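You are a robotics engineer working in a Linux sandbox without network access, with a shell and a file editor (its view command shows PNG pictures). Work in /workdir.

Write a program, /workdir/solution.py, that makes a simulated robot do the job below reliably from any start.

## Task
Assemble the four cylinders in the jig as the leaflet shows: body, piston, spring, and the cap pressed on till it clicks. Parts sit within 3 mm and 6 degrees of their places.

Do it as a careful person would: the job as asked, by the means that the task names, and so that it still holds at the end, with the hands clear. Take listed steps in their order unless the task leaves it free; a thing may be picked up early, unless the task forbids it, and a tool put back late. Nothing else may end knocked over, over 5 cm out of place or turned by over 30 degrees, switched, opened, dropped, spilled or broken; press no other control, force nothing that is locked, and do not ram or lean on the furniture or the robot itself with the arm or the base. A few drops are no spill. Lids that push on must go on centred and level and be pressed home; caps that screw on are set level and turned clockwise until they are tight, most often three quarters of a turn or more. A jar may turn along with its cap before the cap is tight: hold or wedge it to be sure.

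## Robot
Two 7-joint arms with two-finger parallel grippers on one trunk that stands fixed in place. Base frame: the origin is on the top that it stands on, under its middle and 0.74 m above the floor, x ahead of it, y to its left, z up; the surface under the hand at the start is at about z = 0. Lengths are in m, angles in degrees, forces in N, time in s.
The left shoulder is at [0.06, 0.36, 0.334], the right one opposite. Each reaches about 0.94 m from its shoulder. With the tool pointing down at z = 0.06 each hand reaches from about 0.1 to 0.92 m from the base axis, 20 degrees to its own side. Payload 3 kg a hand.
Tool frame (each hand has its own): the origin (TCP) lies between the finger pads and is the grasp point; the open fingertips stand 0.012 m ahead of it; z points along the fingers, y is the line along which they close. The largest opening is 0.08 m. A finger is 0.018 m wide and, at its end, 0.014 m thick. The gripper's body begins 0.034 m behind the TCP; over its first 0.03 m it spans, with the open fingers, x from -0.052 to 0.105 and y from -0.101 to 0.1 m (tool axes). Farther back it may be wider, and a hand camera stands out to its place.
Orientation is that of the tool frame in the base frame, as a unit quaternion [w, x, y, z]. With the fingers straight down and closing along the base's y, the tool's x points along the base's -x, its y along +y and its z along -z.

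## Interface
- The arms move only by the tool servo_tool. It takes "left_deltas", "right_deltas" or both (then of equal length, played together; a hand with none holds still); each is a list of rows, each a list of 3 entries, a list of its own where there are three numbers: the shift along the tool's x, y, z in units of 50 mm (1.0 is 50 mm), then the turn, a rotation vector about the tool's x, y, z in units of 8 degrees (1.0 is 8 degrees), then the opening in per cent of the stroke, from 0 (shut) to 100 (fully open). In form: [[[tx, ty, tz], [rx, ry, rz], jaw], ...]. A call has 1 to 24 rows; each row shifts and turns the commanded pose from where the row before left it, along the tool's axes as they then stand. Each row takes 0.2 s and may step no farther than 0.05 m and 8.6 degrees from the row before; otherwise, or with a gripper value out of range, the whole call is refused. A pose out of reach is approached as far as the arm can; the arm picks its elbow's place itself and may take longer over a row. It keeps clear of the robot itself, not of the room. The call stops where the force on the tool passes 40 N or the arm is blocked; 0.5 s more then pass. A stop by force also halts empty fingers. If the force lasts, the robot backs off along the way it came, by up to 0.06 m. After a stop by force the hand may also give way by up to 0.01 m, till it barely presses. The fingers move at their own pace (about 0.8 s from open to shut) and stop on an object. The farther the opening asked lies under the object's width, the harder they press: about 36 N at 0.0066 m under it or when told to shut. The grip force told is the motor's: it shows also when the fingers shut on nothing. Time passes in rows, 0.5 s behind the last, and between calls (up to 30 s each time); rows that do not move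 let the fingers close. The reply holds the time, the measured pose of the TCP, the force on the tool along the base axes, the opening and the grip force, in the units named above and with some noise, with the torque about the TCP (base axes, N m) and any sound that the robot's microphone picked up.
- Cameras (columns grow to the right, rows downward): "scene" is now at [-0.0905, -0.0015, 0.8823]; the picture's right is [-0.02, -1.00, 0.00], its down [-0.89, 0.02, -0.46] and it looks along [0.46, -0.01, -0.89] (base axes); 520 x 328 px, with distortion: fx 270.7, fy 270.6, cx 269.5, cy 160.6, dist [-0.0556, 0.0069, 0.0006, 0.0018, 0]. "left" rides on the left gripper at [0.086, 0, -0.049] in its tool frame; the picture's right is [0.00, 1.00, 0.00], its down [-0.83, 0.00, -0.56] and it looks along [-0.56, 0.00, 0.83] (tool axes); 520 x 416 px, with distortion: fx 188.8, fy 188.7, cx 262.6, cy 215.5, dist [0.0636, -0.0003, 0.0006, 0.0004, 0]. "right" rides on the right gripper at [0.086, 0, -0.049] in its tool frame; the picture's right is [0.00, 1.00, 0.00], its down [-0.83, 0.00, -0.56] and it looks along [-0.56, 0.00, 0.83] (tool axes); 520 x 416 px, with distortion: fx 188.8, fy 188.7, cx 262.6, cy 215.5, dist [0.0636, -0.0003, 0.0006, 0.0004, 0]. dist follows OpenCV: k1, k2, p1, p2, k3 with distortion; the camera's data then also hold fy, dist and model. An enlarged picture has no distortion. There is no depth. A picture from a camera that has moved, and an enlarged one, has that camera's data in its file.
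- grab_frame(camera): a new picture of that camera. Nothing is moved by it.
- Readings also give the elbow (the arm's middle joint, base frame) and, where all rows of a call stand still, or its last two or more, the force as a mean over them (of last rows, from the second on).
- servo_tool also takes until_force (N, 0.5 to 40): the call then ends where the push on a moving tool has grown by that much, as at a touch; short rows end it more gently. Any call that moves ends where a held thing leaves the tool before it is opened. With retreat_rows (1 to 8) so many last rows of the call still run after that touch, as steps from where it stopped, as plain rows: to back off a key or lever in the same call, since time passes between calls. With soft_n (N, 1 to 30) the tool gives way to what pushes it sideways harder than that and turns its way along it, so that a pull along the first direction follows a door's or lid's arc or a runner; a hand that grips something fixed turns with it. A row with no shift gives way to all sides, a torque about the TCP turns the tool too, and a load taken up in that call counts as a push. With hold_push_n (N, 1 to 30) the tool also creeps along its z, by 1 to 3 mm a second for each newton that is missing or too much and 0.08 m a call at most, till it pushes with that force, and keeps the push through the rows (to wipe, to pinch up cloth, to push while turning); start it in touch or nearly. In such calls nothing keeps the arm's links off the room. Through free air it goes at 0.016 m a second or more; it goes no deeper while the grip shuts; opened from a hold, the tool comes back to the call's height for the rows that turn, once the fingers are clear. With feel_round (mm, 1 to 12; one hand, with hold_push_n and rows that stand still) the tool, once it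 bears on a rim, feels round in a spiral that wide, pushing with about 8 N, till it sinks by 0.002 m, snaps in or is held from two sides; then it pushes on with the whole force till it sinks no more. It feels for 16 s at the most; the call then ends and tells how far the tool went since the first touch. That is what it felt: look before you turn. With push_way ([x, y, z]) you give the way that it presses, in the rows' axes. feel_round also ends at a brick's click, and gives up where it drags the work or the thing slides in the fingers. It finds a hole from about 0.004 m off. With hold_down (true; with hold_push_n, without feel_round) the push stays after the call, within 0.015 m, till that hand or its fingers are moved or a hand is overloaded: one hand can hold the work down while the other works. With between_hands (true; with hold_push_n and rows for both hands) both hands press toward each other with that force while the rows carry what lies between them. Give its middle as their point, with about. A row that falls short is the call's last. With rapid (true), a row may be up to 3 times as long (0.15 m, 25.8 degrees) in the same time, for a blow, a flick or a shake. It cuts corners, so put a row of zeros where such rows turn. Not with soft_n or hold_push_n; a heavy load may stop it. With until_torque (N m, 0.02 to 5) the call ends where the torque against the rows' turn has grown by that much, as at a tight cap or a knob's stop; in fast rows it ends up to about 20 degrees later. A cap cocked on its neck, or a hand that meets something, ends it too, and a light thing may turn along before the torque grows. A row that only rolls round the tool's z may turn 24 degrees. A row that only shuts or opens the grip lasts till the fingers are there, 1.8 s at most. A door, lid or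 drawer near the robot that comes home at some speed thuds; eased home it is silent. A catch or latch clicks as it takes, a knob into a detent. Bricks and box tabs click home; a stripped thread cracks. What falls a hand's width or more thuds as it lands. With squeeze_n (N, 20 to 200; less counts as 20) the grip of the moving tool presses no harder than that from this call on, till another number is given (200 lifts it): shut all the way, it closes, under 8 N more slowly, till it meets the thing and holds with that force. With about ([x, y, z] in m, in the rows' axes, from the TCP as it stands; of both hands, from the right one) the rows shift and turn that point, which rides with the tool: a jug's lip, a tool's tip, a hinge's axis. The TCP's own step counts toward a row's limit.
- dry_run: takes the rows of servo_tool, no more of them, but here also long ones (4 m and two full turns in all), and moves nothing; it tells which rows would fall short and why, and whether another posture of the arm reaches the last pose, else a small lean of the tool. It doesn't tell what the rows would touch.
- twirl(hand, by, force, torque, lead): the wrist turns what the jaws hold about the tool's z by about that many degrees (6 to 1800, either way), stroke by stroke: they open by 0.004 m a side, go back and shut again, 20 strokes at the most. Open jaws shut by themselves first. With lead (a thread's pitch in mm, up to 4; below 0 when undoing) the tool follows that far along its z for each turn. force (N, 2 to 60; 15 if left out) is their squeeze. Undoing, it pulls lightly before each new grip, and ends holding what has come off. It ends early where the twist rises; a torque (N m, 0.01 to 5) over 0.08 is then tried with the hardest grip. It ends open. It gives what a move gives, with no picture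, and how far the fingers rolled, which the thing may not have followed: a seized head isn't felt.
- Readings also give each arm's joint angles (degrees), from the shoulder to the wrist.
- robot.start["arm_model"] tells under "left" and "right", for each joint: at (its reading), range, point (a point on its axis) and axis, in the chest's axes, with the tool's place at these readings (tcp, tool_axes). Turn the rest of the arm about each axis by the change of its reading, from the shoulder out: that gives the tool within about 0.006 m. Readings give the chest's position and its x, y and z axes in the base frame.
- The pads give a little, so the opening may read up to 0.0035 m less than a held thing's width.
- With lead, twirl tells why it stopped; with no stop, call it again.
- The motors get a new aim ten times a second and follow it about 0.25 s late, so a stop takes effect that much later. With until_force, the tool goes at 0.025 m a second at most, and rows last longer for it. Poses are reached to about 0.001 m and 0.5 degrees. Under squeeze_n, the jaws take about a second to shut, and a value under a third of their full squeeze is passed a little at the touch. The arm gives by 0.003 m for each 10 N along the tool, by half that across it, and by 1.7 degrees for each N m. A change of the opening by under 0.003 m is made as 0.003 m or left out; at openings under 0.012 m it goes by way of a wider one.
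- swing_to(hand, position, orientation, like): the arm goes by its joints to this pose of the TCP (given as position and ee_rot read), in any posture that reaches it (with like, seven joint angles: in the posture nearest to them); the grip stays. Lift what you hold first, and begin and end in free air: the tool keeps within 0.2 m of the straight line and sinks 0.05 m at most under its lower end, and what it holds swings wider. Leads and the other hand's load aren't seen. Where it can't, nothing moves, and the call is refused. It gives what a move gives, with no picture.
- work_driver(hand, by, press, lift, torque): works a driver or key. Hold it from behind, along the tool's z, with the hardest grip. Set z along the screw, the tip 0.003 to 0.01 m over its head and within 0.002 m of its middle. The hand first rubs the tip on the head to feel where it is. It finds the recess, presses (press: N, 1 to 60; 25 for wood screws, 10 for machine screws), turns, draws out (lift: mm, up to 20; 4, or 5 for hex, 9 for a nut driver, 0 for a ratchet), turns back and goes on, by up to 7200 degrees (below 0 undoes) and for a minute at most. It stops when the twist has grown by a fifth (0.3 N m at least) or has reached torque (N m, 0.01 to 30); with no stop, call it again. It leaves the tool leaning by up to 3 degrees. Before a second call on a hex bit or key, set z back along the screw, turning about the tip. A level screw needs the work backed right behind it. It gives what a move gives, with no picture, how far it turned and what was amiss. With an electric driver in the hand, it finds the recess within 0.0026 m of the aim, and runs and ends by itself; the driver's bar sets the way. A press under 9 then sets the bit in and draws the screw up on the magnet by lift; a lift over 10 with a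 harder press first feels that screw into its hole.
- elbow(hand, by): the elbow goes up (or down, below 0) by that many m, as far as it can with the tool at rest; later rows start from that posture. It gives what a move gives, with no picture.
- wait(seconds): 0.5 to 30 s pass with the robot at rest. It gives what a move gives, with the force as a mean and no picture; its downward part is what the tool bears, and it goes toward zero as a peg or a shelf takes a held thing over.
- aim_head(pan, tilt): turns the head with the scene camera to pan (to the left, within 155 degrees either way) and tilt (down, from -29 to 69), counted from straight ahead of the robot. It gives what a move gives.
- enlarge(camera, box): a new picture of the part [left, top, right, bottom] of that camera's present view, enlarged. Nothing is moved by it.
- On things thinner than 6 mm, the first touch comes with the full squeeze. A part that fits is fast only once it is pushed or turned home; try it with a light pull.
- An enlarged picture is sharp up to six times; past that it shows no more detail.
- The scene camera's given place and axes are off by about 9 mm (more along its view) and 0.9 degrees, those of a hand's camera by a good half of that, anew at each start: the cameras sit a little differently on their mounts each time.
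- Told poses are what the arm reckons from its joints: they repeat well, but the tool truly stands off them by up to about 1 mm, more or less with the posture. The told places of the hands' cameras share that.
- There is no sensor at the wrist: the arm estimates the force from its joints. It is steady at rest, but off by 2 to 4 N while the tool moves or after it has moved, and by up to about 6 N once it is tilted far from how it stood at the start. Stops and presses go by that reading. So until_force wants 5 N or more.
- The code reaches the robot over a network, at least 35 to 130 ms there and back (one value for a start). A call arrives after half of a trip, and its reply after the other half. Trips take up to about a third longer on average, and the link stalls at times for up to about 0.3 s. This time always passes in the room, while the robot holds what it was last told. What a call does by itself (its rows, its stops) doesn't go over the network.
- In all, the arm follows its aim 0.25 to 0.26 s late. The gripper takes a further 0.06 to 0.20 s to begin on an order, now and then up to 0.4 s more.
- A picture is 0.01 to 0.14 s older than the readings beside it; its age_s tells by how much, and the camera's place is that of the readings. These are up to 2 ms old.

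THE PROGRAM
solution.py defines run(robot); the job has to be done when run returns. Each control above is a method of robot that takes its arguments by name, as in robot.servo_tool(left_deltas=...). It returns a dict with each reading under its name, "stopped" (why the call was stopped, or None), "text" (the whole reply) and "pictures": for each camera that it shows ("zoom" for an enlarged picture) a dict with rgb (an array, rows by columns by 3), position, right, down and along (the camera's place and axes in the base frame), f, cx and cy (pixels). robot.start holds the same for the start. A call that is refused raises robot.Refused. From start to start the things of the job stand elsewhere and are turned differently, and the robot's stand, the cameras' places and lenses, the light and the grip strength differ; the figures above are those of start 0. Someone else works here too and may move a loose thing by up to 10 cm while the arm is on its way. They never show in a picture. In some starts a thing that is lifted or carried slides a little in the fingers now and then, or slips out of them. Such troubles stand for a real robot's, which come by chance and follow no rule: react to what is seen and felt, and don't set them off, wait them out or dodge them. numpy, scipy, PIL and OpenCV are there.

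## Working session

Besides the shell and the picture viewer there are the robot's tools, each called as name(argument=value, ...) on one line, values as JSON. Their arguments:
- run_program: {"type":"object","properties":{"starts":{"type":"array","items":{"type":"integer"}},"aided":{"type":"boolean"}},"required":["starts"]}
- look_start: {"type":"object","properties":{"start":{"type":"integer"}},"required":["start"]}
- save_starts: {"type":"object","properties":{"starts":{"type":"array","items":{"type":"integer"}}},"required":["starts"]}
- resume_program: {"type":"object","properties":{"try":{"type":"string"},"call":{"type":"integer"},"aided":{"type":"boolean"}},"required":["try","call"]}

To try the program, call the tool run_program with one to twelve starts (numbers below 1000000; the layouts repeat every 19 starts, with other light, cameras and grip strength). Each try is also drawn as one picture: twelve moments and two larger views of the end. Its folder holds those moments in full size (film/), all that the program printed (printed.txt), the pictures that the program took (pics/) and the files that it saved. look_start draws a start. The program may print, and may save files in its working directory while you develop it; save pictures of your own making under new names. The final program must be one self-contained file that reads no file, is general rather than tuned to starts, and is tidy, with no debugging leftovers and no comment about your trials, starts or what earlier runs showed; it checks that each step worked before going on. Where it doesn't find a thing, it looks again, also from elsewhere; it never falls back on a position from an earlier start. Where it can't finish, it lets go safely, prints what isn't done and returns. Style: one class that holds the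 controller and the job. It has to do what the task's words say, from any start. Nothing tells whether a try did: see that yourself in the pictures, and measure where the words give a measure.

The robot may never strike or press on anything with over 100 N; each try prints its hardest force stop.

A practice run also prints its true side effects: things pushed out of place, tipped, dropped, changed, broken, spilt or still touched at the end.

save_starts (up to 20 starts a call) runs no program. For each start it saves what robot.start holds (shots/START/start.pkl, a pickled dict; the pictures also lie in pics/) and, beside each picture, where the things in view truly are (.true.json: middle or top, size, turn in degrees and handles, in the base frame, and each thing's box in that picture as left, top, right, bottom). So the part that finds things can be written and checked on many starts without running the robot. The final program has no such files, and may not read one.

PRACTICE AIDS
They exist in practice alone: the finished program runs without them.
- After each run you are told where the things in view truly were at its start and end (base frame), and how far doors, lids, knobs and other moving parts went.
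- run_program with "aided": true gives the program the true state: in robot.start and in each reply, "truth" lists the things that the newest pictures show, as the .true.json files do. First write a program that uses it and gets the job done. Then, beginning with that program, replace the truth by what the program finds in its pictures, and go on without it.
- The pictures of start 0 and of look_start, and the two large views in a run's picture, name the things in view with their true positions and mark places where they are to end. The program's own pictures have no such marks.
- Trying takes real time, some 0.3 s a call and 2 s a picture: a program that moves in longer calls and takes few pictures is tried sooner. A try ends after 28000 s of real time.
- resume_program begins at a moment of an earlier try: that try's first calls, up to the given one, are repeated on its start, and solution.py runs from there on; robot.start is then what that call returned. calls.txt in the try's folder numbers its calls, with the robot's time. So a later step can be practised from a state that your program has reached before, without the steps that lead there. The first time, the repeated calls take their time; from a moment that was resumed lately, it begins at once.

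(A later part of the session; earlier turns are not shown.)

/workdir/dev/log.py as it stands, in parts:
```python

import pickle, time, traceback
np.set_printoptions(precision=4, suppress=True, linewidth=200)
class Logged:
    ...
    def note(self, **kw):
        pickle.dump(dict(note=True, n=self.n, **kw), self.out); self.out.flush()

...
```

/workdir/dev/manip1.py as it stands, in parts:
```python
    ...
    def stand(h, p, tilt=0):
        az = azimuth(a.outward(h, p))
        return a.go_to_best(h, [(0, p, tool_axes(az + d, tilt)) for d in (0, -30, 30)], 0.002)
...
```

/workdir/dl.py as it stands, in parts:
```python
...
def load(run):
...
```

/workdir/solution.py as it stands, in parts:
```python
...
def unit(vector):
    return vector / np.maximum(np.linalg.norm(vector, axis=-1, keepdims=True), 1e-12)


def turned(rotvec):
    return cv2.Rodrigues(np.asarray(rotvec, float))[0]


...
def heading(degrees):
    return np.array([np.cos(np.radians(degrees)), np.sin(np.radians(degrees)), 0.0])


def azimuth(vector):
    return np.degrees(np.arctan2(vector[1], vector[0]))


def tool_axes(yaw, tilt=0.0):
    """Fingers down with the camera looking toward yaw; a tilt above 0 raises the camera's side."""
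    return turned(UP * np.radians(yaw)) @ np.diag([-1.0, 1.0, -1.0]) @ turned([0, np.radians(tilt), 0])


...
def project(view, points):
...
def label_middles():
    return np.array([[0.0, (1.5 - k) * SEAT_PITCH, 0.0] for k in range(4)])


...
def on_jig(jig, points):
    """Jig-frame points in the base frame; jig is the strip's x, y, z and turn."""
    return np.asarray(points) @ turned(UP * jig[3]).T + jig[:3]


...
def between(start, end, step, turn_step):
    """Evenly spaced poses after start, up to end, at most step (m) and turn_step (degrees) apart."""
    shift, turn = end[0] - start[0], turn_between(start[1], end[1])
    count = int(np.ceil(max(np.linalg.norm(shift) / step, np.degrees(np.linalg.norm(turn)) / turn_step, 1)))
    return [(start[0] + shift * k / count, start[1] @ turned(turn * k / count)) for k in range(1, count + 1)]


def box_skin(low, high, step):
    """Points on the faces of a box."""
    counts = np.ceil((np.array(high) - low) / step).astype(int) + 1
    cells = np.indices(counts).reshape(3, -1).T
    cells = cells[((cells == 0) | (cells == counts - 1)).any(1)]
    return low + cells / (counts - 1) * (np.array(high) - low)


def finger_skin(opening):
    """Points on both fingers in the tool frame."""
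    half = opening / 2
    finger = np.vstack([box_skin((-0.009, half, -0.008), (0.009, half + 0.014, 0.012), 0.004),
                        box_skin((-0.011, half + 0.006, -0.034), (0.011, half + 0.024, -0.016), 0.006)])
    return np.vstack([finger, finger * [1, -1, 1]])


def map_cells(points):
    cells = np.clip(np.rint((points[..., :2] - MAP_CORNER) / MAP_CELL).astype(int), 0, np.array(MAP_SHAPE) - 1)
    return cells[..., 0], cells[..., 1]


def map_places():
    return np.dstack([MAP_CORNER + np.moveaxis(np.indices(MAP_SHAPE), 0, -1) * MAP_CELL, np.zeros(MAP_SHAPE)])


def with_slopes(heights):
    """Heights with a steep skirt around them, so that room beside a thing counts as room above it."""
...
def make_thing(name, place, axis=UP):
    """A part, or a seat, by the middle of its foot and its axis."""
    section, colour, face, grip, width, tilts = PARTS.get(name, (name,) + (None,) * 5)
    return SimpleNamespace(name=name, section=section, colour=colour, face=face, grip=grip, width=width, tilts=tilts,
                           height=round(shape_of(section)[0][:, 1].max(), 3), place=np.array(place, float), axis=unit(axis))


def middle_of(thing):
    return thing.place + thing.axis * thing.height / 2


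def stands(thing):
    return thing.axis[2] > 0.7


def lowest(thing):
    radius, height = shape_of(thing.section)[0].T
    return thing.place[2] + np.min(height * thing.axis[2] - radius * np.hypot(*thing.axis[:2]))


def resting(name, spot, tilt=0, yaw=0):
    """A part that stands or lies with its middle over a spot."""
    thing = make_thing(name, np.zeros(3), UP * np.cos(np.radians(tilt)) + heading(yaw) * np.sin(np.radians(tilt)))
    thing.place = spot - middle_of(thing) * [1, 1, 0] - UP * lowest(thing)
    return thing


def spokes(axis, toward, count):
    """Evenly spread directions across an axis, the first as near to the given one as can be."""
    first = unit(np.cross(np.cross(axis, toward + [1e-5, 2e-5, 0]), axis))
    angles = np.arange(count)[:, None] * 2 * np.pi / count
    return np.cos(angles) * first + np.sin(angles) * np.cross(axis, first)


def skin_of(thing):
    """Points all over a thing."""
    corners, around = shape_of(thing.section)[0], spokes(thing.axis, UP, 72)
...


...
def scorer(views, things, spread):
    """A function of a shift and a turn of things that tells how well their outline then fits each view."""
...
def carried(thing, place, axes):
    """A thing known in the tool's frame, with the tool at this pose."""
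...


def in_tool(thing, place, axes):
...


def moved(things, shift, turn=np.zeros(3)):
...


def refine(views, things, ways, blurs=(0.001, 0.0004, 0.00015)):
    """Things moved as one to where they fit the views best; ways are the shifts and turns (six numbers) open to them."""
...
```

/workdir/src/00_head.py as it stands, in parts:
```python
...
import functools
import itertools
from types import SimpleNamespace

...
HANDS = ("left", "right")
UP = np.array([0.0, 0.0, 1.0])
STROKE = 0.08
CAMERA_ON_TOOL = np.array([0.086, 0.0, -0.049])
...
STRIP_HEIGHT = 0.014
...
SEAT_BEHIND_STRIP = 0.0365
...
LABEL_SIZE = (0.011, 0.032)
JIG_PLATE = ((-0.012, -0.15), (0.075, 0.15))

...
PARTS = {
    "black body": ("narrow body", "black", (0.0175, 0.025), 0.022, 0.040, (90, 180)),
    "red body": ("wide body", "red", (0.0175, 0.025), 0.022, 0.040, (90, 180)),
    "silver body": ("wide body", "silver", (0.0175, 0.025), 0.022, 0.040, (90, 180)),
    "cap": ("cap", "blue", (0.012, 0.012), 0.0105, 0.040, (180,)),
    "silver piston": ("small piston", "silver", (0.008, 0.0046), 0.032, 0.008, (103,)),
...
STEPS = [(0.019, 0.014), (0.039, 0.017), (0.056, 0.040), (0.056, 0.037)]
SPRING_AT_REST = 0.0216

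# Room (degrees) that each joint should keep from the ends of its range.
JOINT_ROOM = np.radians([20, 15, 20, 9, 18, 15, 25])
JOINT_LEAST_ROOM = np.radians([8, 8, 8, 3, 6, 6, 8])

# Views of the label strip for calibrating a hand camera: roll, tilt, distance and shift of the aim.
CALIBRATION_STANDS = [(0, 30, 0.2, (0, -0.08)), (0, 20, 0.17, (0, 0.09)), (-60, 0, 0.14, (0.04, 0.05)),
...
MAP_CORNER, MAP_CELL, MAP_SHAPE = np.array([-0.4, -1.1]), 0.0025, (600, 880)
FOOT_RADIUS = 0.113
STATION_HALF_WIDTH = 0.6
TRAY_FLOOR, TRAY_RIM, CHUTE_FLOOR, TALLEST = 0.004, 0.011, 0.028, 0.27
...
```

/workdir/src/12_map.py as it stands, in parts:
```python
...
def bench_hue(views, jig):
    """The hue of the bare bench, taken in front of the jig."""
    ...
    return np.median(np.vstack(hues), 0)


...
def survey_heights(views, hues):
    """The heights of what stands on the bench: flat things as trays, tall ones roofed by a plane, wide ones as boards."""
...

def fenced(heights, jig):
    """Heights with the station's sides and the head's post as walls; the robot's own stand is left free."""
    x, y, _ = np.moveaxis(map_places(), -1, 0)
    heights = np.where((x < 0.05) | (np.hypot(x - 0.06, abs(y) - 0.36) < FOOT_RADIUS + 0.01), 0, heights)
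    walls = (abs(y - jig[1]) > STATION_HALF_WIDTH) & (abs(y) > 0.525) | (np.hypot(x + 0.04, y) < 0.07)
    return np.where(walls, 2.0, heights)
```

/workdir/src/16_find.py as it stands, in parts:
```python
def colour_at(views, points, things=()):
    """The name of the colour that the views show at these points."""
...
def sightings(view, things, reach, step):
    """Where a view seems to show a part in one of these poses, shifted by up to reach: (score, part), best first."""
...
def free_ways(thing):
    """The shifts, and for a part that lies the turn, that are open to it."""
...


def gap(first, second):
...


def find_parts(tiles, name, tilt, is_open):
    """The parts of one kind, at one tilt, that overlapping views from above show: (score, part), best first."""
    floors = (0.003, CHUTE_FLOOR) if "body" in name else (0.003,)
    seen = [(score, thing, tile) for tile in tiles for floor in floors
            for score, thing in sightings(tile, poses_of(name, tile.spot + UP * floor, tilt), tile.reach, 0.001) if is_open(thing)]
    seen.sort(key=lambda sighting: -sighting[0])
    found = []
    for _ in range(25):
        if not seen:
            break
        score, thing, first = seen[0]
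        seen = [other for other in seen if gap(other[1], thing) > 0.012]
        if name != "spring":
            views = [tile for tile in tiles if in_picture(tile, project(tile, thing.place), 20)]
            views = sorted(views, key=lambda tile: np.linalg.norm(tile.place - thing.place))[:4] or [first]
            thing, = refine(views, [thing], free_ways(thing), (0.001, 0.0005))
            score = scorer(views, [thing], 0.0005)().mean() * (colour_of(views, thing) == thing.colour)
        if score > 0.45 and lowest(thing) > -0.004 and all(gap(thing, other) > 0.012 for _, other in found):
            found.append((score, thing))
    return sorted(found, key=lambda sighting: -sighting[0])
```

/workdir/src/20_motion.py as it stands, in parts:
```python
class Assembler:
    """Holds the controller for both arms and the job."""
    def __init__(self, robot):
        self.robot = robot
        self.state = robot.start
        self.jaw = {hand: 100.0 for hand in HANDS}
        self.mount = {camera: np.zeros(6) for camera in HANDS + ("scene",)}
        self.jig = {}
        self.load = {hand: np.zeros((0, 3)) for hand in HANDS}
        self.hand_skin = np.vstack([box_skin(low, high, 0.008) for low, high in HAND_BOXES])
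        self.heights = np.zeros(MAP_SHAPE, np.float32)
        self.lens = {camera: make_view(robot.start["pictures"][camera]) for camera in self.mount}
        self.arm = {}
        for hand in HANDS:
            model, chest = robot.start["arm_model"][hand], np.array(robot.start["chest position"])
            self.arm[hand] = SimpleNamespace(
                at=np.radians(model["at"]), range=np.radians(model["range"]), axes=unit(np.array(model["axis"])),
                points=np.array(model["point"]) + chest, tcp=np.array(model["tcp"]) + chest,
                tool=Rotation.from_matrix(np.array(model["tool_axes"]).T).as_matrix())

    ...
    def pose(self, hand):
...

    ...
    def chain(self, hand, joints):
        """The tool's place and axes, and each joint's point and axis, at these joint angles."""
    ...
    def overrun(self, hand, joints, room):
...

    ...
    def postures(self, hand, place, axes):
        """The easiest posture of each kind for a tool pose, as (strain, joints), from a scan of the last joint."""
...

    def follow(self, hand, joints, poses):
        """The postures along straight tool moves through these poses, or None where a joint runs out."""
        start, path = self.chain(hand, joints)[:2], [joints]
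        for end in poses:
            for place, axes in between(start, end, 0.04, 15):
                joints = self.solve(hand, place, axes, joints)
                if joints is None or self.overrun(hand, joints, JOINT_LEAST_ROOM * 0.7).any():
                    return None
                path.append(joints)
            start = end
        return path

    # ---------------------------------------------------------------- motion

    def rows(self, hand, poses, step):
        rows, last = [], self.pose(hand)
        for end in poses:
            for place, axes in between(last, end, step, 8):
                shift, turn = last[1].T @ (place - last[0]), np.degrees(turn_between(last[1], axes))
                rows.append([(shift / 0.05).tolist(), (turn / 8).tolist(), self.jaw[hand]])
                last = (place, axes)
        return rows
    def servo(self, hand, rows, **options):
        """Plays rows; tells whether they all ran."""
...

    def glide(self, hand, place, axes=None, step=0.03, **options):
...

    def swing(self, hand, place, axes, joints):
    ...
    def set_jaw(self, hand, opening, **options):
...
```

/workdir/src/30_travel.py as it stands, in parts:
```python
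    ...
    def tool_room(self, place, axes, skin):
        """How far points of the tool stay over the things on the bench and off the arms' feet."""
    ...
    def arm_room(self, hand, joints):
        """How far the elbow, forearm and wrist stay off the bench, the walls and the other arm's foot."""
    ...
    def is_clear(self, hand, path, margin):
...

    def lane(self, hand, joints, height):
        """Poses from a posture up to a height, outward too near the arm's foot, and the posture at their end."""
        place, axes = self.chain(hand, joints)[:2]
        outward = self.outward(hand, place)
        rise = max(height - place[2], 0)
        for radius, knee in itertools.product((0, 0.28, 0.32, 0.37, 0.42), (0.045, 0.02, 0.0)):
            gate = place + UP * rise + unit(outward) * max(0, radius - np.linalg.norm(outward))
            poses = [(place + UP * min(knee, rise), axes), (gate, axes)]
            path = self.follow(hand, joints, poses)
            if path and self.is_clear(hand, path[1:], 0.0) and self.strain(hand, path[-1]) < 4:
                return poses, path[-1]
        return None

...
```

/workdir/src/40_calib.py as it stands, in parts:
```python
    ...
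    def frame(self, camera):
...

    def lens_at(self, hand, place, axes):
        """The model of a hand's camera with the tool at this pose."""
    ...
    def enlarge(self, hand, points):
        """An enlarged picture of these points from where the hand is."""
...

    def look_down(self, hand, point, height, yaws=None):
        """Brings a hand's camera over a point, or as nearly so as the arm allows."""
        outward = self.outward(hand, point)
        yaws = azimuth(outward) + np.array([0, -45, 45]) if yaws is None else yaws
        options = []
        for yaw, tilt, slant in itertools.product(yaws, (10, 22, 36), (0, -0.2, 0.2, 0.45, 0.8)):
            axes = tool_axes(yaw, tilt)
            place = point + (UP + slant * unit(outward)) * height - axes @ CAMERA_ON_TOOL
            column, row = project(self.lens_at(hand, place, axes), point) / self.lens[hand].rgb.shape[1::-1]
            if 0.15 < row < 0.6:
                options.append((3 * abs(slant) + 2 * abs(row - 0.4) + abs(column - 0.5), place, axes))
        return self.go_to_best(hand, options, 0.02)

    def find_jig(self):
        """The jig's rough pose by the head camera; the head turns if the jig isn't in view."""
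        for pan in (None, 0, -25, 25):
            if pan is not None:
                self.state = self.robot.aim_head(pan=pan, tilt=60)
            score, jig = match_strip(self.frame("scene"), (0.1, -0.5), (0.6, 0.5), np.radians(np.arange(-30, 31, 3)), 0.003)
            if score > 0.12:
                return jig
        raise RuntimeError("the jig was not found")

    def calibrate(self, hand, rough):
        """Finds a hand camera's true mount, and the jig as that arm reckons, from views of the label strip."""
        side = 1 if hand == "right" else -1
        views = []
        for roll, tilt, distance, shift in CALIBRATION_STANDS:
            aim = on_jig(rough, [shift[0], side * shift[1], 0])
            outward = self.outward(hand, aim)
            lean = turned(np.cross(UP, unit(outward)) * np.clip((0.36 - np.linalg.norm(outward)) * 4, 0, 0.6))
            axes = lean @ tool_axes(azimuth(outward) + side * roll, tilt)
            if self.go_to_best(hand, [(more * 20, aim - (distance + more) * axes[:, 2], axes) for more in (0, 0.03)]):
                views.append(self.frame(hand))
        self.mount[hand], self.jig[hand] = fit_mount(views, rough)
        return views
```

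View /workdir/v/a.png

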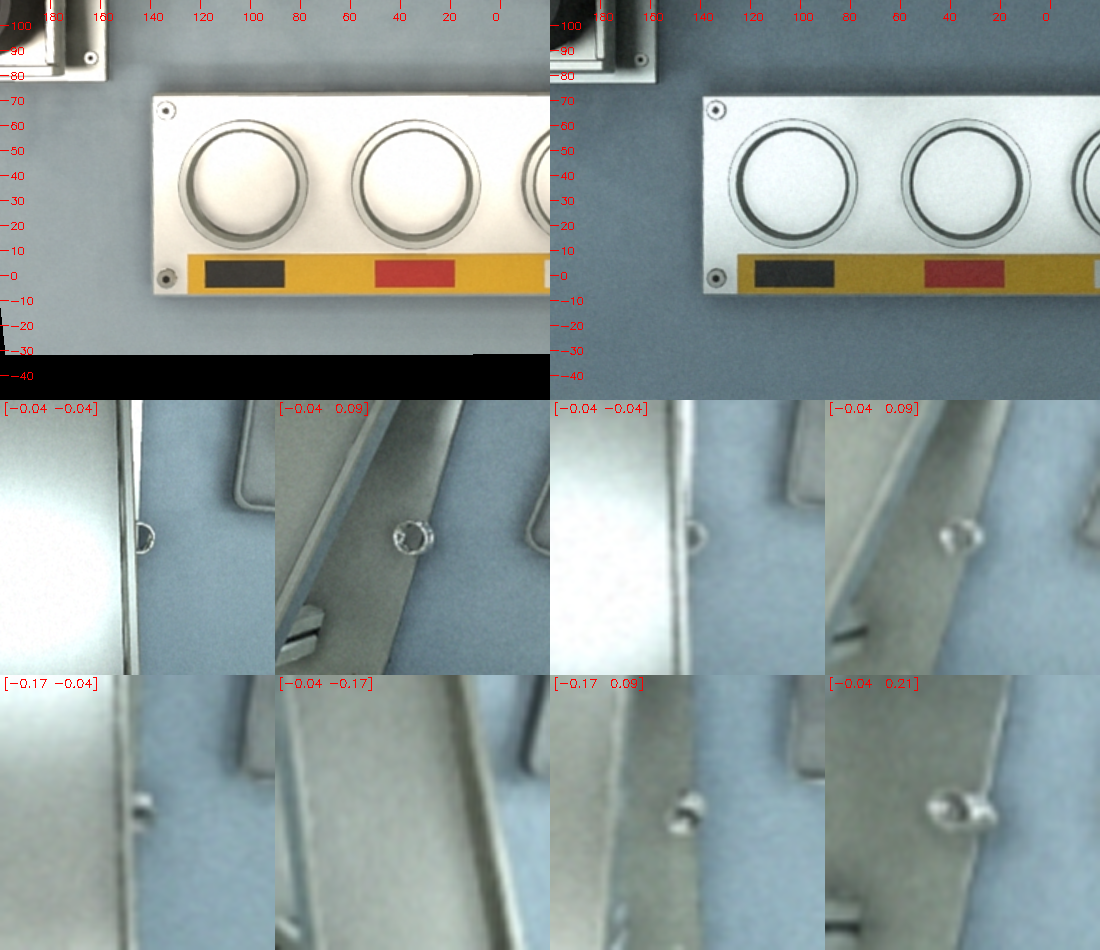

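```bash
cd /workdir; python3 - <<'E'
def sub(f,a,b):
    s=open(f).read(); assert a in s,(f,a); open(f,'w').write(s.replace(a,b,1))
sub('src/00_head.py','import itertools\n','import heapq\nimport itertools\n')
sub('src/00_head.py','JIG_PLATE = ((-0.012, -0.15), (0.075, 0.15))','PLATE_MIDDLE, PLATE_SIZE, PLATE_HEIGHT = (0.032, 0, 0), (0.083, 0.281), 0.019')
sub('src/00_head.py','# Views of the label strip','PARKED = np.radians([0, -22, 0, 108, 0, 94, 0])\n\n# Views of the label strip')
sub('src/00_head.py','\n\nPARKED','\nPARKED')
f='src/20_motion.py'
sub(f,'''        self.heights = np.zeros(MAP_SHAPE, np.float32)
''','''        self.bench = self.heights = np.full(MAP_SHAPE, 0.18, np.float32)
        self.parts = []
        self.seats, self.wanted, self.stacks = [], [], []
''')
sub(f,'''    def follow(self, hand, joints, poses):
        """The postures along straight tool moves through these poses, or None where a joint runs out."""
        start, path = self.chain(hand, joints)[:2], [joints]
''','''    def follow(self, hand, joints, poses, room=0.7 * JOINT_LEAST_ROOM):
        """The postures along straight tool moves through these poses, or None where a joint runs out."""
        start, path = self.chain(hand, joints)[:2], [joints]
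        allowed = abs(self.overrun(hand, joints, room))
''')
sub(f,'''self.overrun(hand, joints, JOINT_LEAST_ROOM * 0.7).any():''','''(abs(self.overrun(hand, joints, room)) > allowed).any():''')
sub(f,'''    # ---------------------------------------------------------------- motion
''','''    def easiest(self, options, like=None):
        """Poses, given as (cost, hand, place, axes), each with a posture, in the order of cost and strain together."""
        order = itertools.count()
        queue = sorted((cost, next(order), hand, place, axes, None) for cost, hand, place, axes in options)
        while queue:
            cost, _, hand, place, axes, joints = heapq.heappop(queue)
            if joints is not None:
                yield hand, place, axes, joints
                continue
            for strain, joints in self.postures(hand, place, axes):
                change = abs(joints - (self.joints(hand) if like is None else like))
                total = cost + strain + 0.1 * change.max() + 0.3 * change[4]
                heapq.heappush(queue, (total, next(order), hand, place, axes, joints))

    # ---------------------------------------------------------------- motion
''')
f='src/30_travel.py'; s=open(f).read()
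s=s[:s.index('    def lane(')]+'''    def lane(self, hand, joints, height, strict=True):
        """Poses from a posture up to a height, outward too near the arm's foot, and the posture at their end."""
        place, axes = self.chain(hand, joints)[:2]
        outward = self.outward(hand, place)
        rise = max(height - place[2], 0)
        for radius, knee in itertools.product((0, 0.28, 0.32, 0.37, 0.42), (0.045, 0.02, 0.0)):
            gate = place + UP * rise + unit(outward) * max(0, radius - np.linalg.norm(outward))
            poses = [(place + UP * min(knee, rise), axes), (gate, axes)]
            path = self.follow(hand, joints, poses, 0.7 * JOINT_LEAST_ROOM * strict)
            if path and (not strict or self.is_clear(hand, path[1:], 0.0) and self.strain(hand, path[-1]) < 4):
                return poses, path[-1]
        return None

    def route(self, hand, joints):
        """A clear way to a posture: poses to leave by, the posture to swing to (or None), poses to end by."""
        now, goal = self.joints(hand), self.chain(hand, joints)[:2]

        def suits(poses, margin):
            path = self.follow(hand, now, poses)
            fits = path and self.strain(hand, path[-1]) < self.strain(hand, joints) + 0.5
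            return fits and abs(path[-1] - joints).max() < 0.6 and self.is_clear(hand, path[1:-1], margin)

        if abs(now - joints).max() < 1.0 and suits([goal], 0.008):
            return [goal], None, []
        for height in (0.11, 0.15, 0.22, 0.3, 0.36):
            out = self.lane(hand, now, height) or self.lane(hand, now, height, strict=False)
            back = self.lane(hand, joints, height)
            if out is None or back is None:
                continue
            sweep = np.linspace(out[1], back[1], 2 + int(abs(back[1] - out[1]).max() / 0.12))
            if not self.is_clear(hand, sweep[1:-1], 0.015):
                continue
            across, ending = [self.chain(hand, step)[:2] for step in sweep[1:-1]], back[0][::-1] + [goal]
            if abs(back[1] - out[1]).max() < 1.8 and suits(out[0] + across + ending, 0.0):
                return out[0] + across + ending, None, []
            if height > 0.12:
                return out[0], back[1], ending
        return None

    def travel(self, hand, place, axes, joints):
        """Takes the tool to a pose in that posture, over whatever stands between."""
        for _ in range(2):
            route = self.route(hand, joints)
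            if route is None:
                return False
            leaving, posture, ending = route
            (ending or leaving)[-1] = (place, axes)
            if self.run_through(hand, leaving) and posture is not None and self.swing(hand, *ending[0], posture):
                self.run_through(hand, ending)
            if np.linalg.norm(self.pose(hand)[0] - place) < 0.004 and abs(self.joints(hand) - joints).max() < 0.8:
                return True
        return False

    def run_through(self, hand, poses):
        return self.servo(hand, self.rows(hand, poses, 0.04))

    def go_to_best(self, options, margin=0.01, like=None):
        """Goes to the easiest of some poses that is clear."""
        clear = (choice for choice in self.easiest(options, like) if self.is_clear(choice[0], [choice[3]], margin))
        return any(self.travel(*choice) for choice in itertools.islice(clear, 5))

    def park(self, hand):
        """Raises an arm over its own foot, out of the other's way and the head camera's."""
        place, axes = self.chain(hand, PARKED)[:2]
        if abs(self.joints(hand) - PARKED).max() < 0.3 or self.travel(hand, place, axes, PARKED):
            return
        for _ in range(3):
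            here = self.pose(hand)[0]
            self.glide(hand, here + UP * max(0.36 - here[2], 0.03))
            if self.swing(hand, place, axes, PARKED):
                return
        raise RuntimeError(f"the {hand} arm could not be raised out of the way")

    def take_turn(self, hand):
        self.park(HANDS[1 - HANDS.index(hand)])
'''
open(f,'w').write(s)
f='src/40_calib.py'; s=open(f).read()
i=s.index('    def look_down'); j=s.index('    def find_jig')
s=s[:i]+'''    def look_down(self, hand, point, height, yaw, like=None):
        """Brings a hand's camera over a point, or as nearly so as the arm and the things around allow."""
        outward = azimuth(self.outward(hand, point))
        slants = [np.zeros(3), 0.8 * heading(outward)]
        slants += [slant * heading(outward + way) for slant in (0.2, 0.45) for way in range(0, 360, 90)]
        options = []
        for turn, tilt, slant, more in itertools.product((0, -45, 45, -100, 100, 180), (8, 22, 36), slants, (0, 0.05, 0.11)):
            axes, eye = tool_axes(yaw + turn, tilt), point + (UP + slant) * (height + more)
            place, sight = eye - axes @ CAMERA_ON_TOOL, np.linspace(point + UP * 0.04, eye, 30)
            column, row = project(self.lens_at(hand, place, axes), point) / self.lens[hand].rgb.shape[1::-1]
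            hidden = np.mean(sight[:, 2] < self.bench[map_cells(sight)] - 0.015)
            if 0.17 < row < 0.6:
                cost = abs(turn) / 60 + tilt / 60 + 5 * np.linalg.norm(slant) + 8 * more + abs(column - 0.5) + 12 * hidden
                options.append((cost, hand, place, axes))
        return self.go_to_best(options, 0.015, like)

'''+s[j:]
s=s.replace('''self.go_to_best(hand, [(more * 20, aim''','''self.go_to_best([(more * 20, hand, aim''')
open(f,'w').write(s)
f='src/12_map.py'; s=open(f).read()
s=s[:s.index('def fenced')]+'''def guessed_heights(jig):
    """Heights to keep over before the bench has been surveyed: low things, and taller ones toward the back."""
    behind = map_places()[..., 0] - jig[0] - 0.14
    return np.clip(0.065 + 0.55 * behind, 0.065, TALLEST - 0.01)


def over_plate(jig, points, margin=0.0):
    local = (points - jig[:3]) @ turned(UP * jig[3]) - PLATE_MIDDLE
    return np.all(abs(local[..., :2]) < np.array(PLATE_SIZE) / 2 + margin, -1)


def fenced(heights, jig):
    """Heights with the jig in them and with the station's sides and the head's post as walls."""
    x, y, _ = np.moveaxis(map_places(), -1, 0)
    heights = np.where((x < 0.05) | (np.hypot(x - 0.06, abs(y) - 0.36) < FOOT_RADIUS + 0.01), 0, heights)
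    heights = np.maximum(heights, over_plate(jig, map_places()) * PLATE_HEIGHT)
    walls = (abs(y - jig[1]) > STATION_HALF_WIDTH) & (abs(y) > 0.525) | (np.hypot(x + 0.04, y) < 0.07)
    return np.float32(np.where(walls, 2.0, heights))
'''
open(f,'w').write(s)
sub('src/16_find.py','''def find_parts(''','''def with_things(heights, things):
    heights = heights.copy()
    for points in map(skin_of, things):
        np.maximum.at(heights, map_cells(points), points[:, 2])
    return with_slopes(heights)


def find_parts(''')
E
cat > src/17_grasp.py <<'E'


def tip_depth(tilt):
    """How far the fingers' lowest corners lie under the TCP."""
    return 0.012 * np.cos(np.radians(tilt)) + 0.009 * abs(np.sin(np.radians(tilt)))


def righting_tilt(held):
    """The tool's tilt, within what the hand can do near the bench, that holds a part most nearly upright."""
    return float(np.clip(np.degrees(np.arctan2(held.axis[0], -held.axis[2])), *TILT_RANGE))


def lean_left(held):
    """The angle by which a held part still leans at that tilt."""
    return np.degrees(np.arccos(np.clip((tool_axes(0, righting_tilt(held)) @ held.axis)[2], -1, 1)))


def as_held(thing, place, axes):
    """A part in the frame of a tool that shuts on it here; a spring is counted whichever end up suits best."""
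    held = in_tool(thing, place, axes)
    ends = [held, make_thing(held.name, held.place + held.axis * held.height, -held.axis)]
    return min(ends[:1 + (thing.name == "spring")], key=lean_left)


def grasps(thing):
    """Tool poses that take a part: (cost, place, axes). One that can't right it may still move it into the open."""
    grip = thing.place + thing.axis * thing.grip
    tips = max(grip[2] - 0.006, lowest(thing) + 0.0015)
    for turn, tilt in itertools.product(range(0, 360, 15), (0, -10, -20, 15, 30, 42)):
        yaw = azimuth(thing.axis) + turn
        axes = tool_axes(yaw, tilt)
        if abs(axes[:, 1] @ thing.axis) > 0.3 and thing.name != "spring":
            continue
        cost = abs(tilt) / 30 + min(max(lean_left(as_held(thing, grip, axes)) - 22, 0) / 4, 8)
        for shift, lift in ((0, 0), (0, 0.004), (-0.003, 0), (0.003, 0)):
            place = np.append(grip[:2], tips + tip_depth(tilt) + lift) + heading(yaw) * shift
            yield cost + 250 * abs(shift) + (250 if stands(thing) else 600) * lift, place, axes
E
python3 - <<'E'
s=open('/workdir/src/00_head.py').read()
s=s.replace('# Room (degrees) that','# The tilts at which the hand can work just over the bench.\nTILT_RANGE = (-22, 46)\n\n# Room (degrees) that')
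open('/workdir/src/00_head.py','w').write(s)
E
cat > src/50_search.py <<'E'

    # ---------------------------------------------------------------- finding the parts

    def update_map(self):
        self.heights = with_things(self.bench, self.parts + sum(self.stacks, []))

    def scan(self, hand, spots, height=0.35):
        """Enlarged views of squares of the bench, each with the whole picture from the same stand."""
        self.take_turn(hand)
        self.set_jaw(hand, STROKE)
        tiles = []
        for spot in spots:
            if self.look_down(hand, spot, height, 0):
                whole, reach = self.frame(hand), 0.34 * height
                tiles.append(self.enlarge(hand, spot + box_skin((-reach, -reach, 0), np.array([reach, reach, 0.01]), 1)))
                tiles[-1].spot, tiles[-1].reach, tiles[-1].whole = spot, reach, whole
        return tiles

    def scan_half(self, hand, shift=0.0, height=0.35):
        """Scans that side of the station on which an arm stands."""
        side = 1 if hand == "left" else -1
        spots = [on_jig(self.jig[hand], [ahead + shift, side * (aside + shift), -STRIP_HEIGHT])
                 for k, aside in enumerate((0.06, 0.19, 0.32, 0.44)) for ahead in (-0.07, 0.08, 0.23)[::(-1) ** k]]
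        return self.scan(hand, spots, height)

    def survey(self):
        """Finds the jig, calibrates both hand cameras on it, maps the bench and lists the parts."""
        for hand in HANDS:
            self.park(hand)
        rough = self.find_jig()
        self.heights = fenced(guessed_heights(rough), rough)
        self.bench = np.zeros(MAP_SHAPE, np.float32)
        tiles, hues, labels = [], [], []
        for hand in HANDS:
            self.take_turn(hand)
            labels += self.calibrate(hand, rough)
            half = self.scan_half(hand)
            hues += [bench_hue([tile.whole for tile in half], self.jig[hand])] * len(half)
            tiles += half
        jig = np.mean([self.jig[hand] for hand in HANDS], 0)
        self.bench = fenced(survey_heights([tile.whole for tile in tiles], hues), jig)
        for label in label_middles():
            colour = colour_at(labels, on_jig(jig, [label]))
            piston = "silver piston" if colour == "black" else "black piston"
            self.wanted.append([f"{colour} body", piston, "spring", "cap"])
            self.seats.append(make_thing("seat", on_jig(jig, label + [SEAT_BEHIND_STRIP, 0, 0])))
            self.stacks.append([])
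        for name in PARTS:
            self.note_parts(tiles, name)
        self.update_map()

    def missing(self, name):
        """How many parts of a kind are neither in the jig nor known on the bench."""
        return sum(self.wanted, []).count(name) - sum(thing.name == name for thing in self.parts + sum(self.stacks, []))

    def is_open(self, thing):
        """Whether a part could be here, with what is known to stand about."""
        low = ndimage.minimum(self.bench[map_cells(middle_of(thing) + 0.015 * spokes(UP, heading(0), 8))]) < 0.06
        others = self.parts + sum(self.stacks, [])
        return low and all(gap(thing, other) > 0.4 * (thing.width + other.width) + 0.004 for other in others)

    def note_parts(self, tiles, name):
        """Adds the missing parts of a kind that these views show, standing ones first."""
        for tilt in (0,) + PARTS[name][5]:
            if self.missing(name) > 0:
                for _, thing in find_parts(tiles, name, tilt, self.is_open)[:self.missing(name)]:
                    if name == "spring":
                        thing.place += UP * (self.floor_at(middle_of(thing)) - lowest(thing))
                    self.parts.append(thing)

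    def floor_at(self, point):
        """The height of the bench, or of the tray, under a point."""
        return min(self.bench[map_cells(point + 0.006 * spokes(UP, heading(0), 8))].min(), TRAY_FLOOR)

    def nearest_hand(self, point):
        return min(HANDS, key=lambda hand: abs(np.linalg.norm(self.outward(hand, point)) - 0.42))

    def search_near(self, hand, point):
        """Looks for missing parts around a point; tells whether none is missing then."""
        for offsets in ([(-0.05, 0), (0.05, 0)], [(0.06, 0.1), (-0.06, 0.1), (-0.06, -0.1), (0.06, -0.1)]):
            tiles = self.scan(hand, [np.append(point[:2] + offset, 0) for offset in offsets])
            for name in PARTS:
                self.note_parts(tiles, name)
            self.update_map()
            if not any(self.missing(name) > 0 for name in PARTS):
                return True
        return False

    def search_all(self, shift, height):
        """Looks for missing parts all over the station, from other stands than before."""
        for hand in HANDS:
            if any(self.missing(name) > 0 for name in PARTS):
                tiles = self.scan_half(hand, shift, height)
                for name in PARTS:
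                    self.note_parts(tiles, name)
                self.update_map()

    def measure(self, hand, things, reach, yaw, like=None):
        """Things as they stand now, from a close view straight down; None if they aren't seen within reach."""
        first = things[0]
        if not self.look_down(hand, middle_of(first), 0.16, yaw, like):
            return None
        view = self.enlarge(hand, middle_of(first) + (0.025 + reach) * box_skin(-np.ones(3), np.ones(3), 2) * [1, 1, 0.3])
        guesses = [first] if stands(first) else [moved([first], 0, UP * turn)[0] for turn in np.radians(np.arange(-30, 31, 6))]
        for score, seen in sightings(view, guesses, reach, 0.0005)[:1]:
            if first.name == "spring":
                return [seen] if score > 0.45 else None
            things = [seen] + moved(things, seen.place - first.place)[1:]
            things = refine([view], things, np.delete(free_ways(first), 2, 0))
            if scorer([view], things, 0.0004)()[0] > 0.4:
                return things
        return None
E
cat > src/60_handle.py <<'E'

    # ---------------------------------------------------------------- handling

    def crowding(self, place, axes, fingers):
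        """A cost for how far the fingers reach into what stands about, and for how near the hand comes to it."""
        points = place + fingers @ axes.T
        into = np.maximum(self.heights[map_cells(points)] - points[:, 2], 0)
        return 500 * into.max() + 3000 * into.mean() + 400 * max(0.006 - self.tool_room(place, axes, self.hand_skin), 0)

    def plan(self, poses, hands, opening):
        """The best of some poses low over the bench, as (hand, place, axes, joints), or None."""
        fingers = finger_skin(opening)
        poses = [(cost + self.crowding(place, axes, fingers), place, axes) for cost, place, axes in poses]
        parked = {hand: abs(self.joints(hand) - PARKED).max() < 0.3 for hand in hands}
        options = [(cost + 0.6 * parked[hand], hand, place, axes) for cost, place, axes in poses for hand in hands if cost < 40]
        for hand, place, axes, joints in itertools.islice(self.easiest(options), 200):
            if self.arm_room(hand, joints) > 0 and self.hover_over(hand, place, axes, joints):
                return hand, place, axes, joints
        return None

    def hover_over(self, hand, place, axes, joints):
        """The lowest clear pose over this one from which there is a way up, as (place, axes, joints), or None."""
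        for rise in (0.03, 0.045, 0.06, 0.09, 0.12):
            path = self.follow(hand, joints, [(place + UP * rise, axes)])
            if path and self.is_clear(hand, path[-1:], 0.01) and self.lane(hand, path[-1], 0.15):
                return place + UP * rise, axes, path[-1]
        return None

    def come_over(self, hand, place, axes, joints):
        hover = self.hover_over(hand, place, axes, joints)
        return hover is not None and self.travel(hand, *hover)

    def lower(self, hand, place, axes, guarded):
        """Goes down to a pose, feeling its way over the last stretch; returns by how much it stayed above."""
        if self.pose(hand)[0][2] > place[2] + guarded:
            self.glide(hand, place + UP * guarded, axes, step=0.005, until_force=10)
        if not self.state["stopped"]:
            self.glide(hand, place, axes, step=0.00125, until_force=6)
        return self.pose(hand)[0][2] - place[2]

    def rise(self, hand, by):
        self.glide(hand, self.pose(hand)[0] + UP * by, step=0.012)

    def holds(self, hand, held):
        return -0.004 < self.state[f"{hand}_opening"] - held.width < (0.007 if held.name == "spring" else 0.002)

    def let_go(self, hand, held):
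        self.set_jaw(hand, self.state[f"{hand}_opening"] + 0.012)
        self.load[hand] = np.zeros((0, 3))

    def pick(self, thing):
        """Takes a part up: returns the hand and the part in its tool frame, or None with the part listed anew."""
        self.parts.remove(thing)
        self.update_map()
        opening = thing.width + 0.013
        choice = self.plan(grasps(thing), HANDS, opening)
        if choice is None:
            raise RuntimeError(f"the hands can't get at a {thing.name}")
        hand, place, axes, joints = choice
        self.take_turn(hand)
        self.heights = with_things(self.bench, self.parts + sum(self.stacks, []) + [thing])
        self.set_jaw(hand, opening)
        seen = self.measure(hand, [thing], 0.012, azimuth(-axes[:, 0]), joints)
        if seen is None:
            self.search_near(hand, thing.place)
            return None
        thing, = seen
        self.update_map()
        choice = self.plan([grasp for grasp in grasps(thing)], [hand], opening)
        if choice is None or not self.come_over(*choice):
            self.parts.append(thing)
            return None
        hand, place, axes, joints = choice
        short = self.lower(hand, place, axes, thing.height * 0.5 + 0.005)
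        if self.state["stopped"]:
            self.rise(hand, 0.001)
        held = as_held(thing, *self.pose(hand))
        if short < 0.007:
            self.set_jaw(hand, 0, squeeze_n=30)
            held.place[1] -= (held.place + held.axis * held.grip)[1]
            self.load[hand] = skin_of(held)[::7]
        self.rise(hand, 0.04)
        if short < 0.007 and self.holds(hand, held):
            return hand, held
        self.let_go(hand, held)
        self.search_near(hand, thing.place)
        return None

    def check_grip(self, hand, held):
        """A held part as it now sits in the fingers, where it may have slid; None if it is gone."""
        if not self.holds(hand, held):
            return None
        if held.name == "spring":
            self.enlarge(hand, skin_of(carried(held, *self.pose(hand))))
            return held
        place, axes = self.pose(hand)
        thing = carried(held, place, axes)
        view = self.enlarge(hand, middle_of(thing) + 0.032 * box_skin(-np.ones(3), np.ones(3), 2))
        pitch = axes[:, 1] / 0.02
        ways = np.array([np.r_[UP, 0, 0, 0], np.r_[np.cross(pitch, middle_of(thing) - place), pitch]])
        fits = [refine([view], moved([thing], -UP * slide), ways) for slide in (0, 0.004)]
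        best = max(fits, key=lambda things: scorer([view], things, 0.0004)()[0])
        return in_tool(best[0], place, axes) if scorer([view], best, 0.0004)()[0] > 0.35 else held

    def put_down(self, hand, held):
        """Sets a held part down on the bare bench, as nearly upright as the hand can, and lists it there."""
        here, tilt = self.pose(hand)[0], righting_tilt(held)
        room = ndimage.distance_transform_edt(self.heights < 0.001)[::12, ::12] * MAP_CELL
        spots = map_places()[::12, ::12]
        costs = 5 * np.linalg.norm(spots - here, axis=2) - 60 * np.minimum(room, 0.06) + 9 * (spots[..., 0] < 0.15)
        poses = []
        for cell, yaw in itertools.product(np.argsort(costs, None)[:25], range(0, 360, 30)):
            axes = tool_axes(yaw, tilt)
            height = max(0.001 - lowest(carried(held, np.zeros(3), axes)), tip_depth(tilt) + 0.0015, 0.02 * (tilt > 42))
            poses.append((costs.flat[cell] + 4, spots.reshape(-1, 3)[cell] + UP * height, axes))
        choice = self.plan(poses, [hand], held.width + 0.013)
        if choice is None or not self.come_over(*choice):
            raise RuntimeError(f"there is no room to set a {held.name} down")
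        self.lower(*choice[:3], 0.012)
        thing = carried(held, *self.pose(hand))
        self.let_go(hand, held)
        self.rise(hand, 0.04)
        self.parts.append(resting(thing.name, middle_of(thing) * [1, 1, 0], 0 if stands(thing) else 90, azimuth(thing.axis)))
        self.update_map()

    def insert(self, hand, held, seat):
        """Lowers a held part into its place on a seat and lets it go; tells whether it went all the way in."""
        stack, (entry, home) = self.stacks[seat], STEPS[len(self.stacks[seat])]

        def pose_at(foot, axes):
            axes = turned(np.cross(axes @ held.axis, UP)) @ axes
            return np.append(self.seats[seat].place[:2], foot) - axes @ held.place, axes

        poses = [(0, *pose_at(home, tool_axes(yaw, righting_tilt(held)))) for yaw in range(0, 360, 15)]
        choice = self.plan([(cost, place + UP * 0.002, axes) for cost, place, axes in poses], [hand], held.width + 0.013)
        if choice is None:
            return False
        _, _, axes, joints = choice
        seen = self.measure(hand, [thing for thing in stack if thing.name != "spring"] or [self.seats[seat]], 0.005,
                            azimuth(-axes[:, 0]), joints)
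        if seen is None:
            return False
        self.seats[seat].place[:2] = seen[0].place[:2]
        if not self.come_over(hand, *pose_at(entry - 0.015, axes), joints):
            return False
        held = self.check_grip(hand, held)
        if held is None:
            return False
        place, axes = pose_at(home - 0.002 * (held.name != "spring"), axes)
        for offset in [np.zeros(3)] + [radius * way for radius in (0.0013, 0.0026) for way in spokes(UP, axes[:, 0], 4)]:
            self.glide(hand, place + offset + UP * max(self.pose(hand)[0][2] - place[2], 0), axes)
            if self.lower(hand, place + offset, axes, entry - home + 0.006) < 0.0045:
                break
            self.rise(hand, 0.003)
        else:
            self.rise(hand, 0.03)
            return False
        self.let_go(hand, held)
        self.rise(hand, 0.04)
        stack.append(make_thing(held.name, np.append(self.seats[seat].place[:2], SPRING_AT_REST if held.name == "spring" else home)))
        self.update_map()
        return True

    def press(self, hand, seat):
        """Presses a cap home with the fingertips on both sides of the rod."""
        self.set_jaw(hand, 0.014)
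        top = self.stacks[seat][-1].place + UP * self.stacks[seat][-1].height
        choice = self.plan([(0, top + UP * 0.025, tool_axes(yaw)) for yaw in range(0, 360, 15)], [hand], 0.014)
        if choice is None or not self.come_over(*choice):
            return False
        self.lower(hand, top + UP * 0.009, choice[2], 0.007)
        for _ in range(8):
            if self.state[f"{hand}_ft_force"][2] > 24:
                break
            self.servo(hand, [[[0, 0, 0.04], [0, 0, 0], self.jaw[hand]]])
        self.rise(hand, 0.04)
        return True
E
cat > src/70_job.py <<'E'

    # ---------------------------------------------------------------- the job

    def add_part(self, seat):
        """One try at fetching the next part for a seat and fitting it."""
        name = self.wanted[seat][len(self.stacks[seat])]
        if not any(thing.name == name for thing in self.parts):
            self.search_all(0.04, 0.3)
        choices = [thing for thing in self.parts if thing.name == name]
        if not choices:
            return
        taken = self.pick(min(choices, key=lambda thing: gap(thing, self.seats[seat]) + (not stands(thing))))
        if taken is None:
            return
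        hand, held = taken
        if lean_left(held) < 10 and self.insert(hand, held, seat):
            if name == "cap":
                self.press(hand, seat)
        elif self.holds(hand, held):
            self.put_down(hand, held)
        else:
            self.let_go(hand, held)
            self.search_near(hand, self.pose(hand)[0])

    def assemble(self):
        self.survey()
        tries = np.zeros((4, 4), int)
        while True:
            open_steps = [(len(stack), seat) for seat, stack in enumerate(self.stacks) if len(stack) < 4 and tries[seat, len(stack)] < 6]
            if not open_steps:
                break
            step, seat = min(open_steps)
            tries[seat, step] += 1
            self.add_part(seat)
        for hand in HANDS:
            self.park(hand)


def run(robot):
    Assembler(robot).assemble()
E
cat > dev/trace.py <<'E'


NAMES={'black cylinder body':'black body','red cylinder body':'red body','silver cylinder body':'silver body','small silver piston':'silver piston','large black piston':'black piston','return spring':'spring','blue end cap':'cap'}
def short(x):
    if isinstance(x, SimpleNamespace) and hasattr(x, 'section'):
        return f"<{x.name} {np.round(x.place*1e3,1).tolist()} ax{np.round(x.axis,2).tolist()}>"
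    if isinstance(x, np.ndarray) and x.shape == (3, 3):
        return f"R(yaw {azimuth(np.cross(x[:,1],UP)):.0f} tilt {np.degrees(np.arcsin(x[2,0])):.0f})"
    if isinstance(x, np.ndarray) and x.shape == (7,): return 'q' + str(np.round(np.degrees(x)).astype(int).tolist())
    if isinstance(x, np.ndarray) and x.shape == (3,): return str(np.round(x * 1e3, 1).tolist())
    if isinstance(x, (list, tuple)): return '[' + (', '.join(map(short, x)) if len(x) < 6 else f'{len(x)} items') + ']'
    if isinstance(x, float): return f'{x:.4f}'
    return str(x)[:30]


def run(robot):
    R = Logged(robot); a = Assembler(R); depth = [0]
    def plain(x):
        if isinstance(x, SimpleNamespace): return x if hasattr(x, 'section') else None
        if isinstance(x, (list, tuple)): return [plain(y) for y in x] if len(x) < 20 else None
        return x if isinstance(x, (str, float, int, bool, np.ndarray, np.bool_)) else None
    def vs_truth(th):
        c = [t for t in R.truth if NAMES.get(t['name']) == th.name]
        if not c: return ''
        t = min(c, key=lambda t: np.linalg.norm(t['centre'] - middle_of(th)))
        return f" | off truth {np.round((middle_of(th) - t['centre']) * 1e3, 1).tolist()} tilt {t['tilt']}"
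    def wrap(name, quiet=False):
        f = getattr(a, name)
        def g(*args, **kw):
            tag, n0 = R.tag, R.n; R.tag = name; depth[0] += 1; t0 = time.process_time()
            given = copy.deepcopy(plain(list(args))); text = short(list(args)) if name != 'plan' else ''
            try: out = f(*args, **kw)
            finally: depth[0] -= 1; R.tag = tag
            more = ''
            if name == 'measure' and out: more = vs_truth(out[0])
            if name == 'check_grip' and out: more = vs_truth(carried(out, *a.pose(args[0])))
            if name == 'lower': text = ''; more = f" F={a.state[args[0] + '_ft_force']}"
            if name == 'calibrate': R.note(hand=args[0], mount=a.mount[args[0]], jig=a.jig[args[0]])
            if name == 'survey':
                R.note(bench=a.bench.astype(np.float16), parts=a.parts); print('wanted', [w[0] for w in a.wanted], 'missing', {n: a.missing(n) for n in PARTS if a.missing(n)})
            R.note(call=name, n0=n0, args=given, out=plain(out))
            if not quiet or not out:
                print('  ' * depth[0] + f"#{n0}-{R.n} t={R.last['time']:.0f} cpu{time.process_time() - t0:.1f} {name}{text} -> {short(out)}{more}")
            return out
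        setattr(a, name, g)
    for name in 'survey calibrate search_near search_all measure plan lower pick check_grip put_down insert press add_part'.split(): wrap(name)
    for name in 'travel look_down come_over scan'.split(): wrap(name, True)
    rise = a.rise
    def after(hand, by):
        rise(hand, by)
        if R.tag in ('insert', 'press') and by == 0.04:
            tag = R.tag; R.tag = 'after'; a.enlarge(hand, a.pose(hand)[0] * [1, 1, 0] + UP * 0.035 + 0.035 * box_skin(-np.ones(3), np.ones(3), 2)); R.tag = tag
    a.rise = after
    out = open('trace.txt', 'w'); real = sys.stdout; sys.stdout = out
    try:
        a.assemble()
    except Exception:
        traceback.print_exc(file=out); traceback.print_exc(file=real)
    finally:
        sys.stdout = real; out.close()
    print('stacks', [len(s) for s in a.stacks], 'calls', R.n, 'pics', R.pics, 'time', R.last['time'])
E
sed -i 's/^import pickle, time, traceback/import copy, pickle, sys, time, traceback/' dev/log.py
./build.sh trace; python3 -m pyflakes solution.py 2>/dev/null; grep -n "def run" solution.py; wc solution.py
```

```text
964:    def run_through(self, hand, poses):
1371:def run(robot):
1428:def run(robot):
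 1473  9173 76164 solution.py
```

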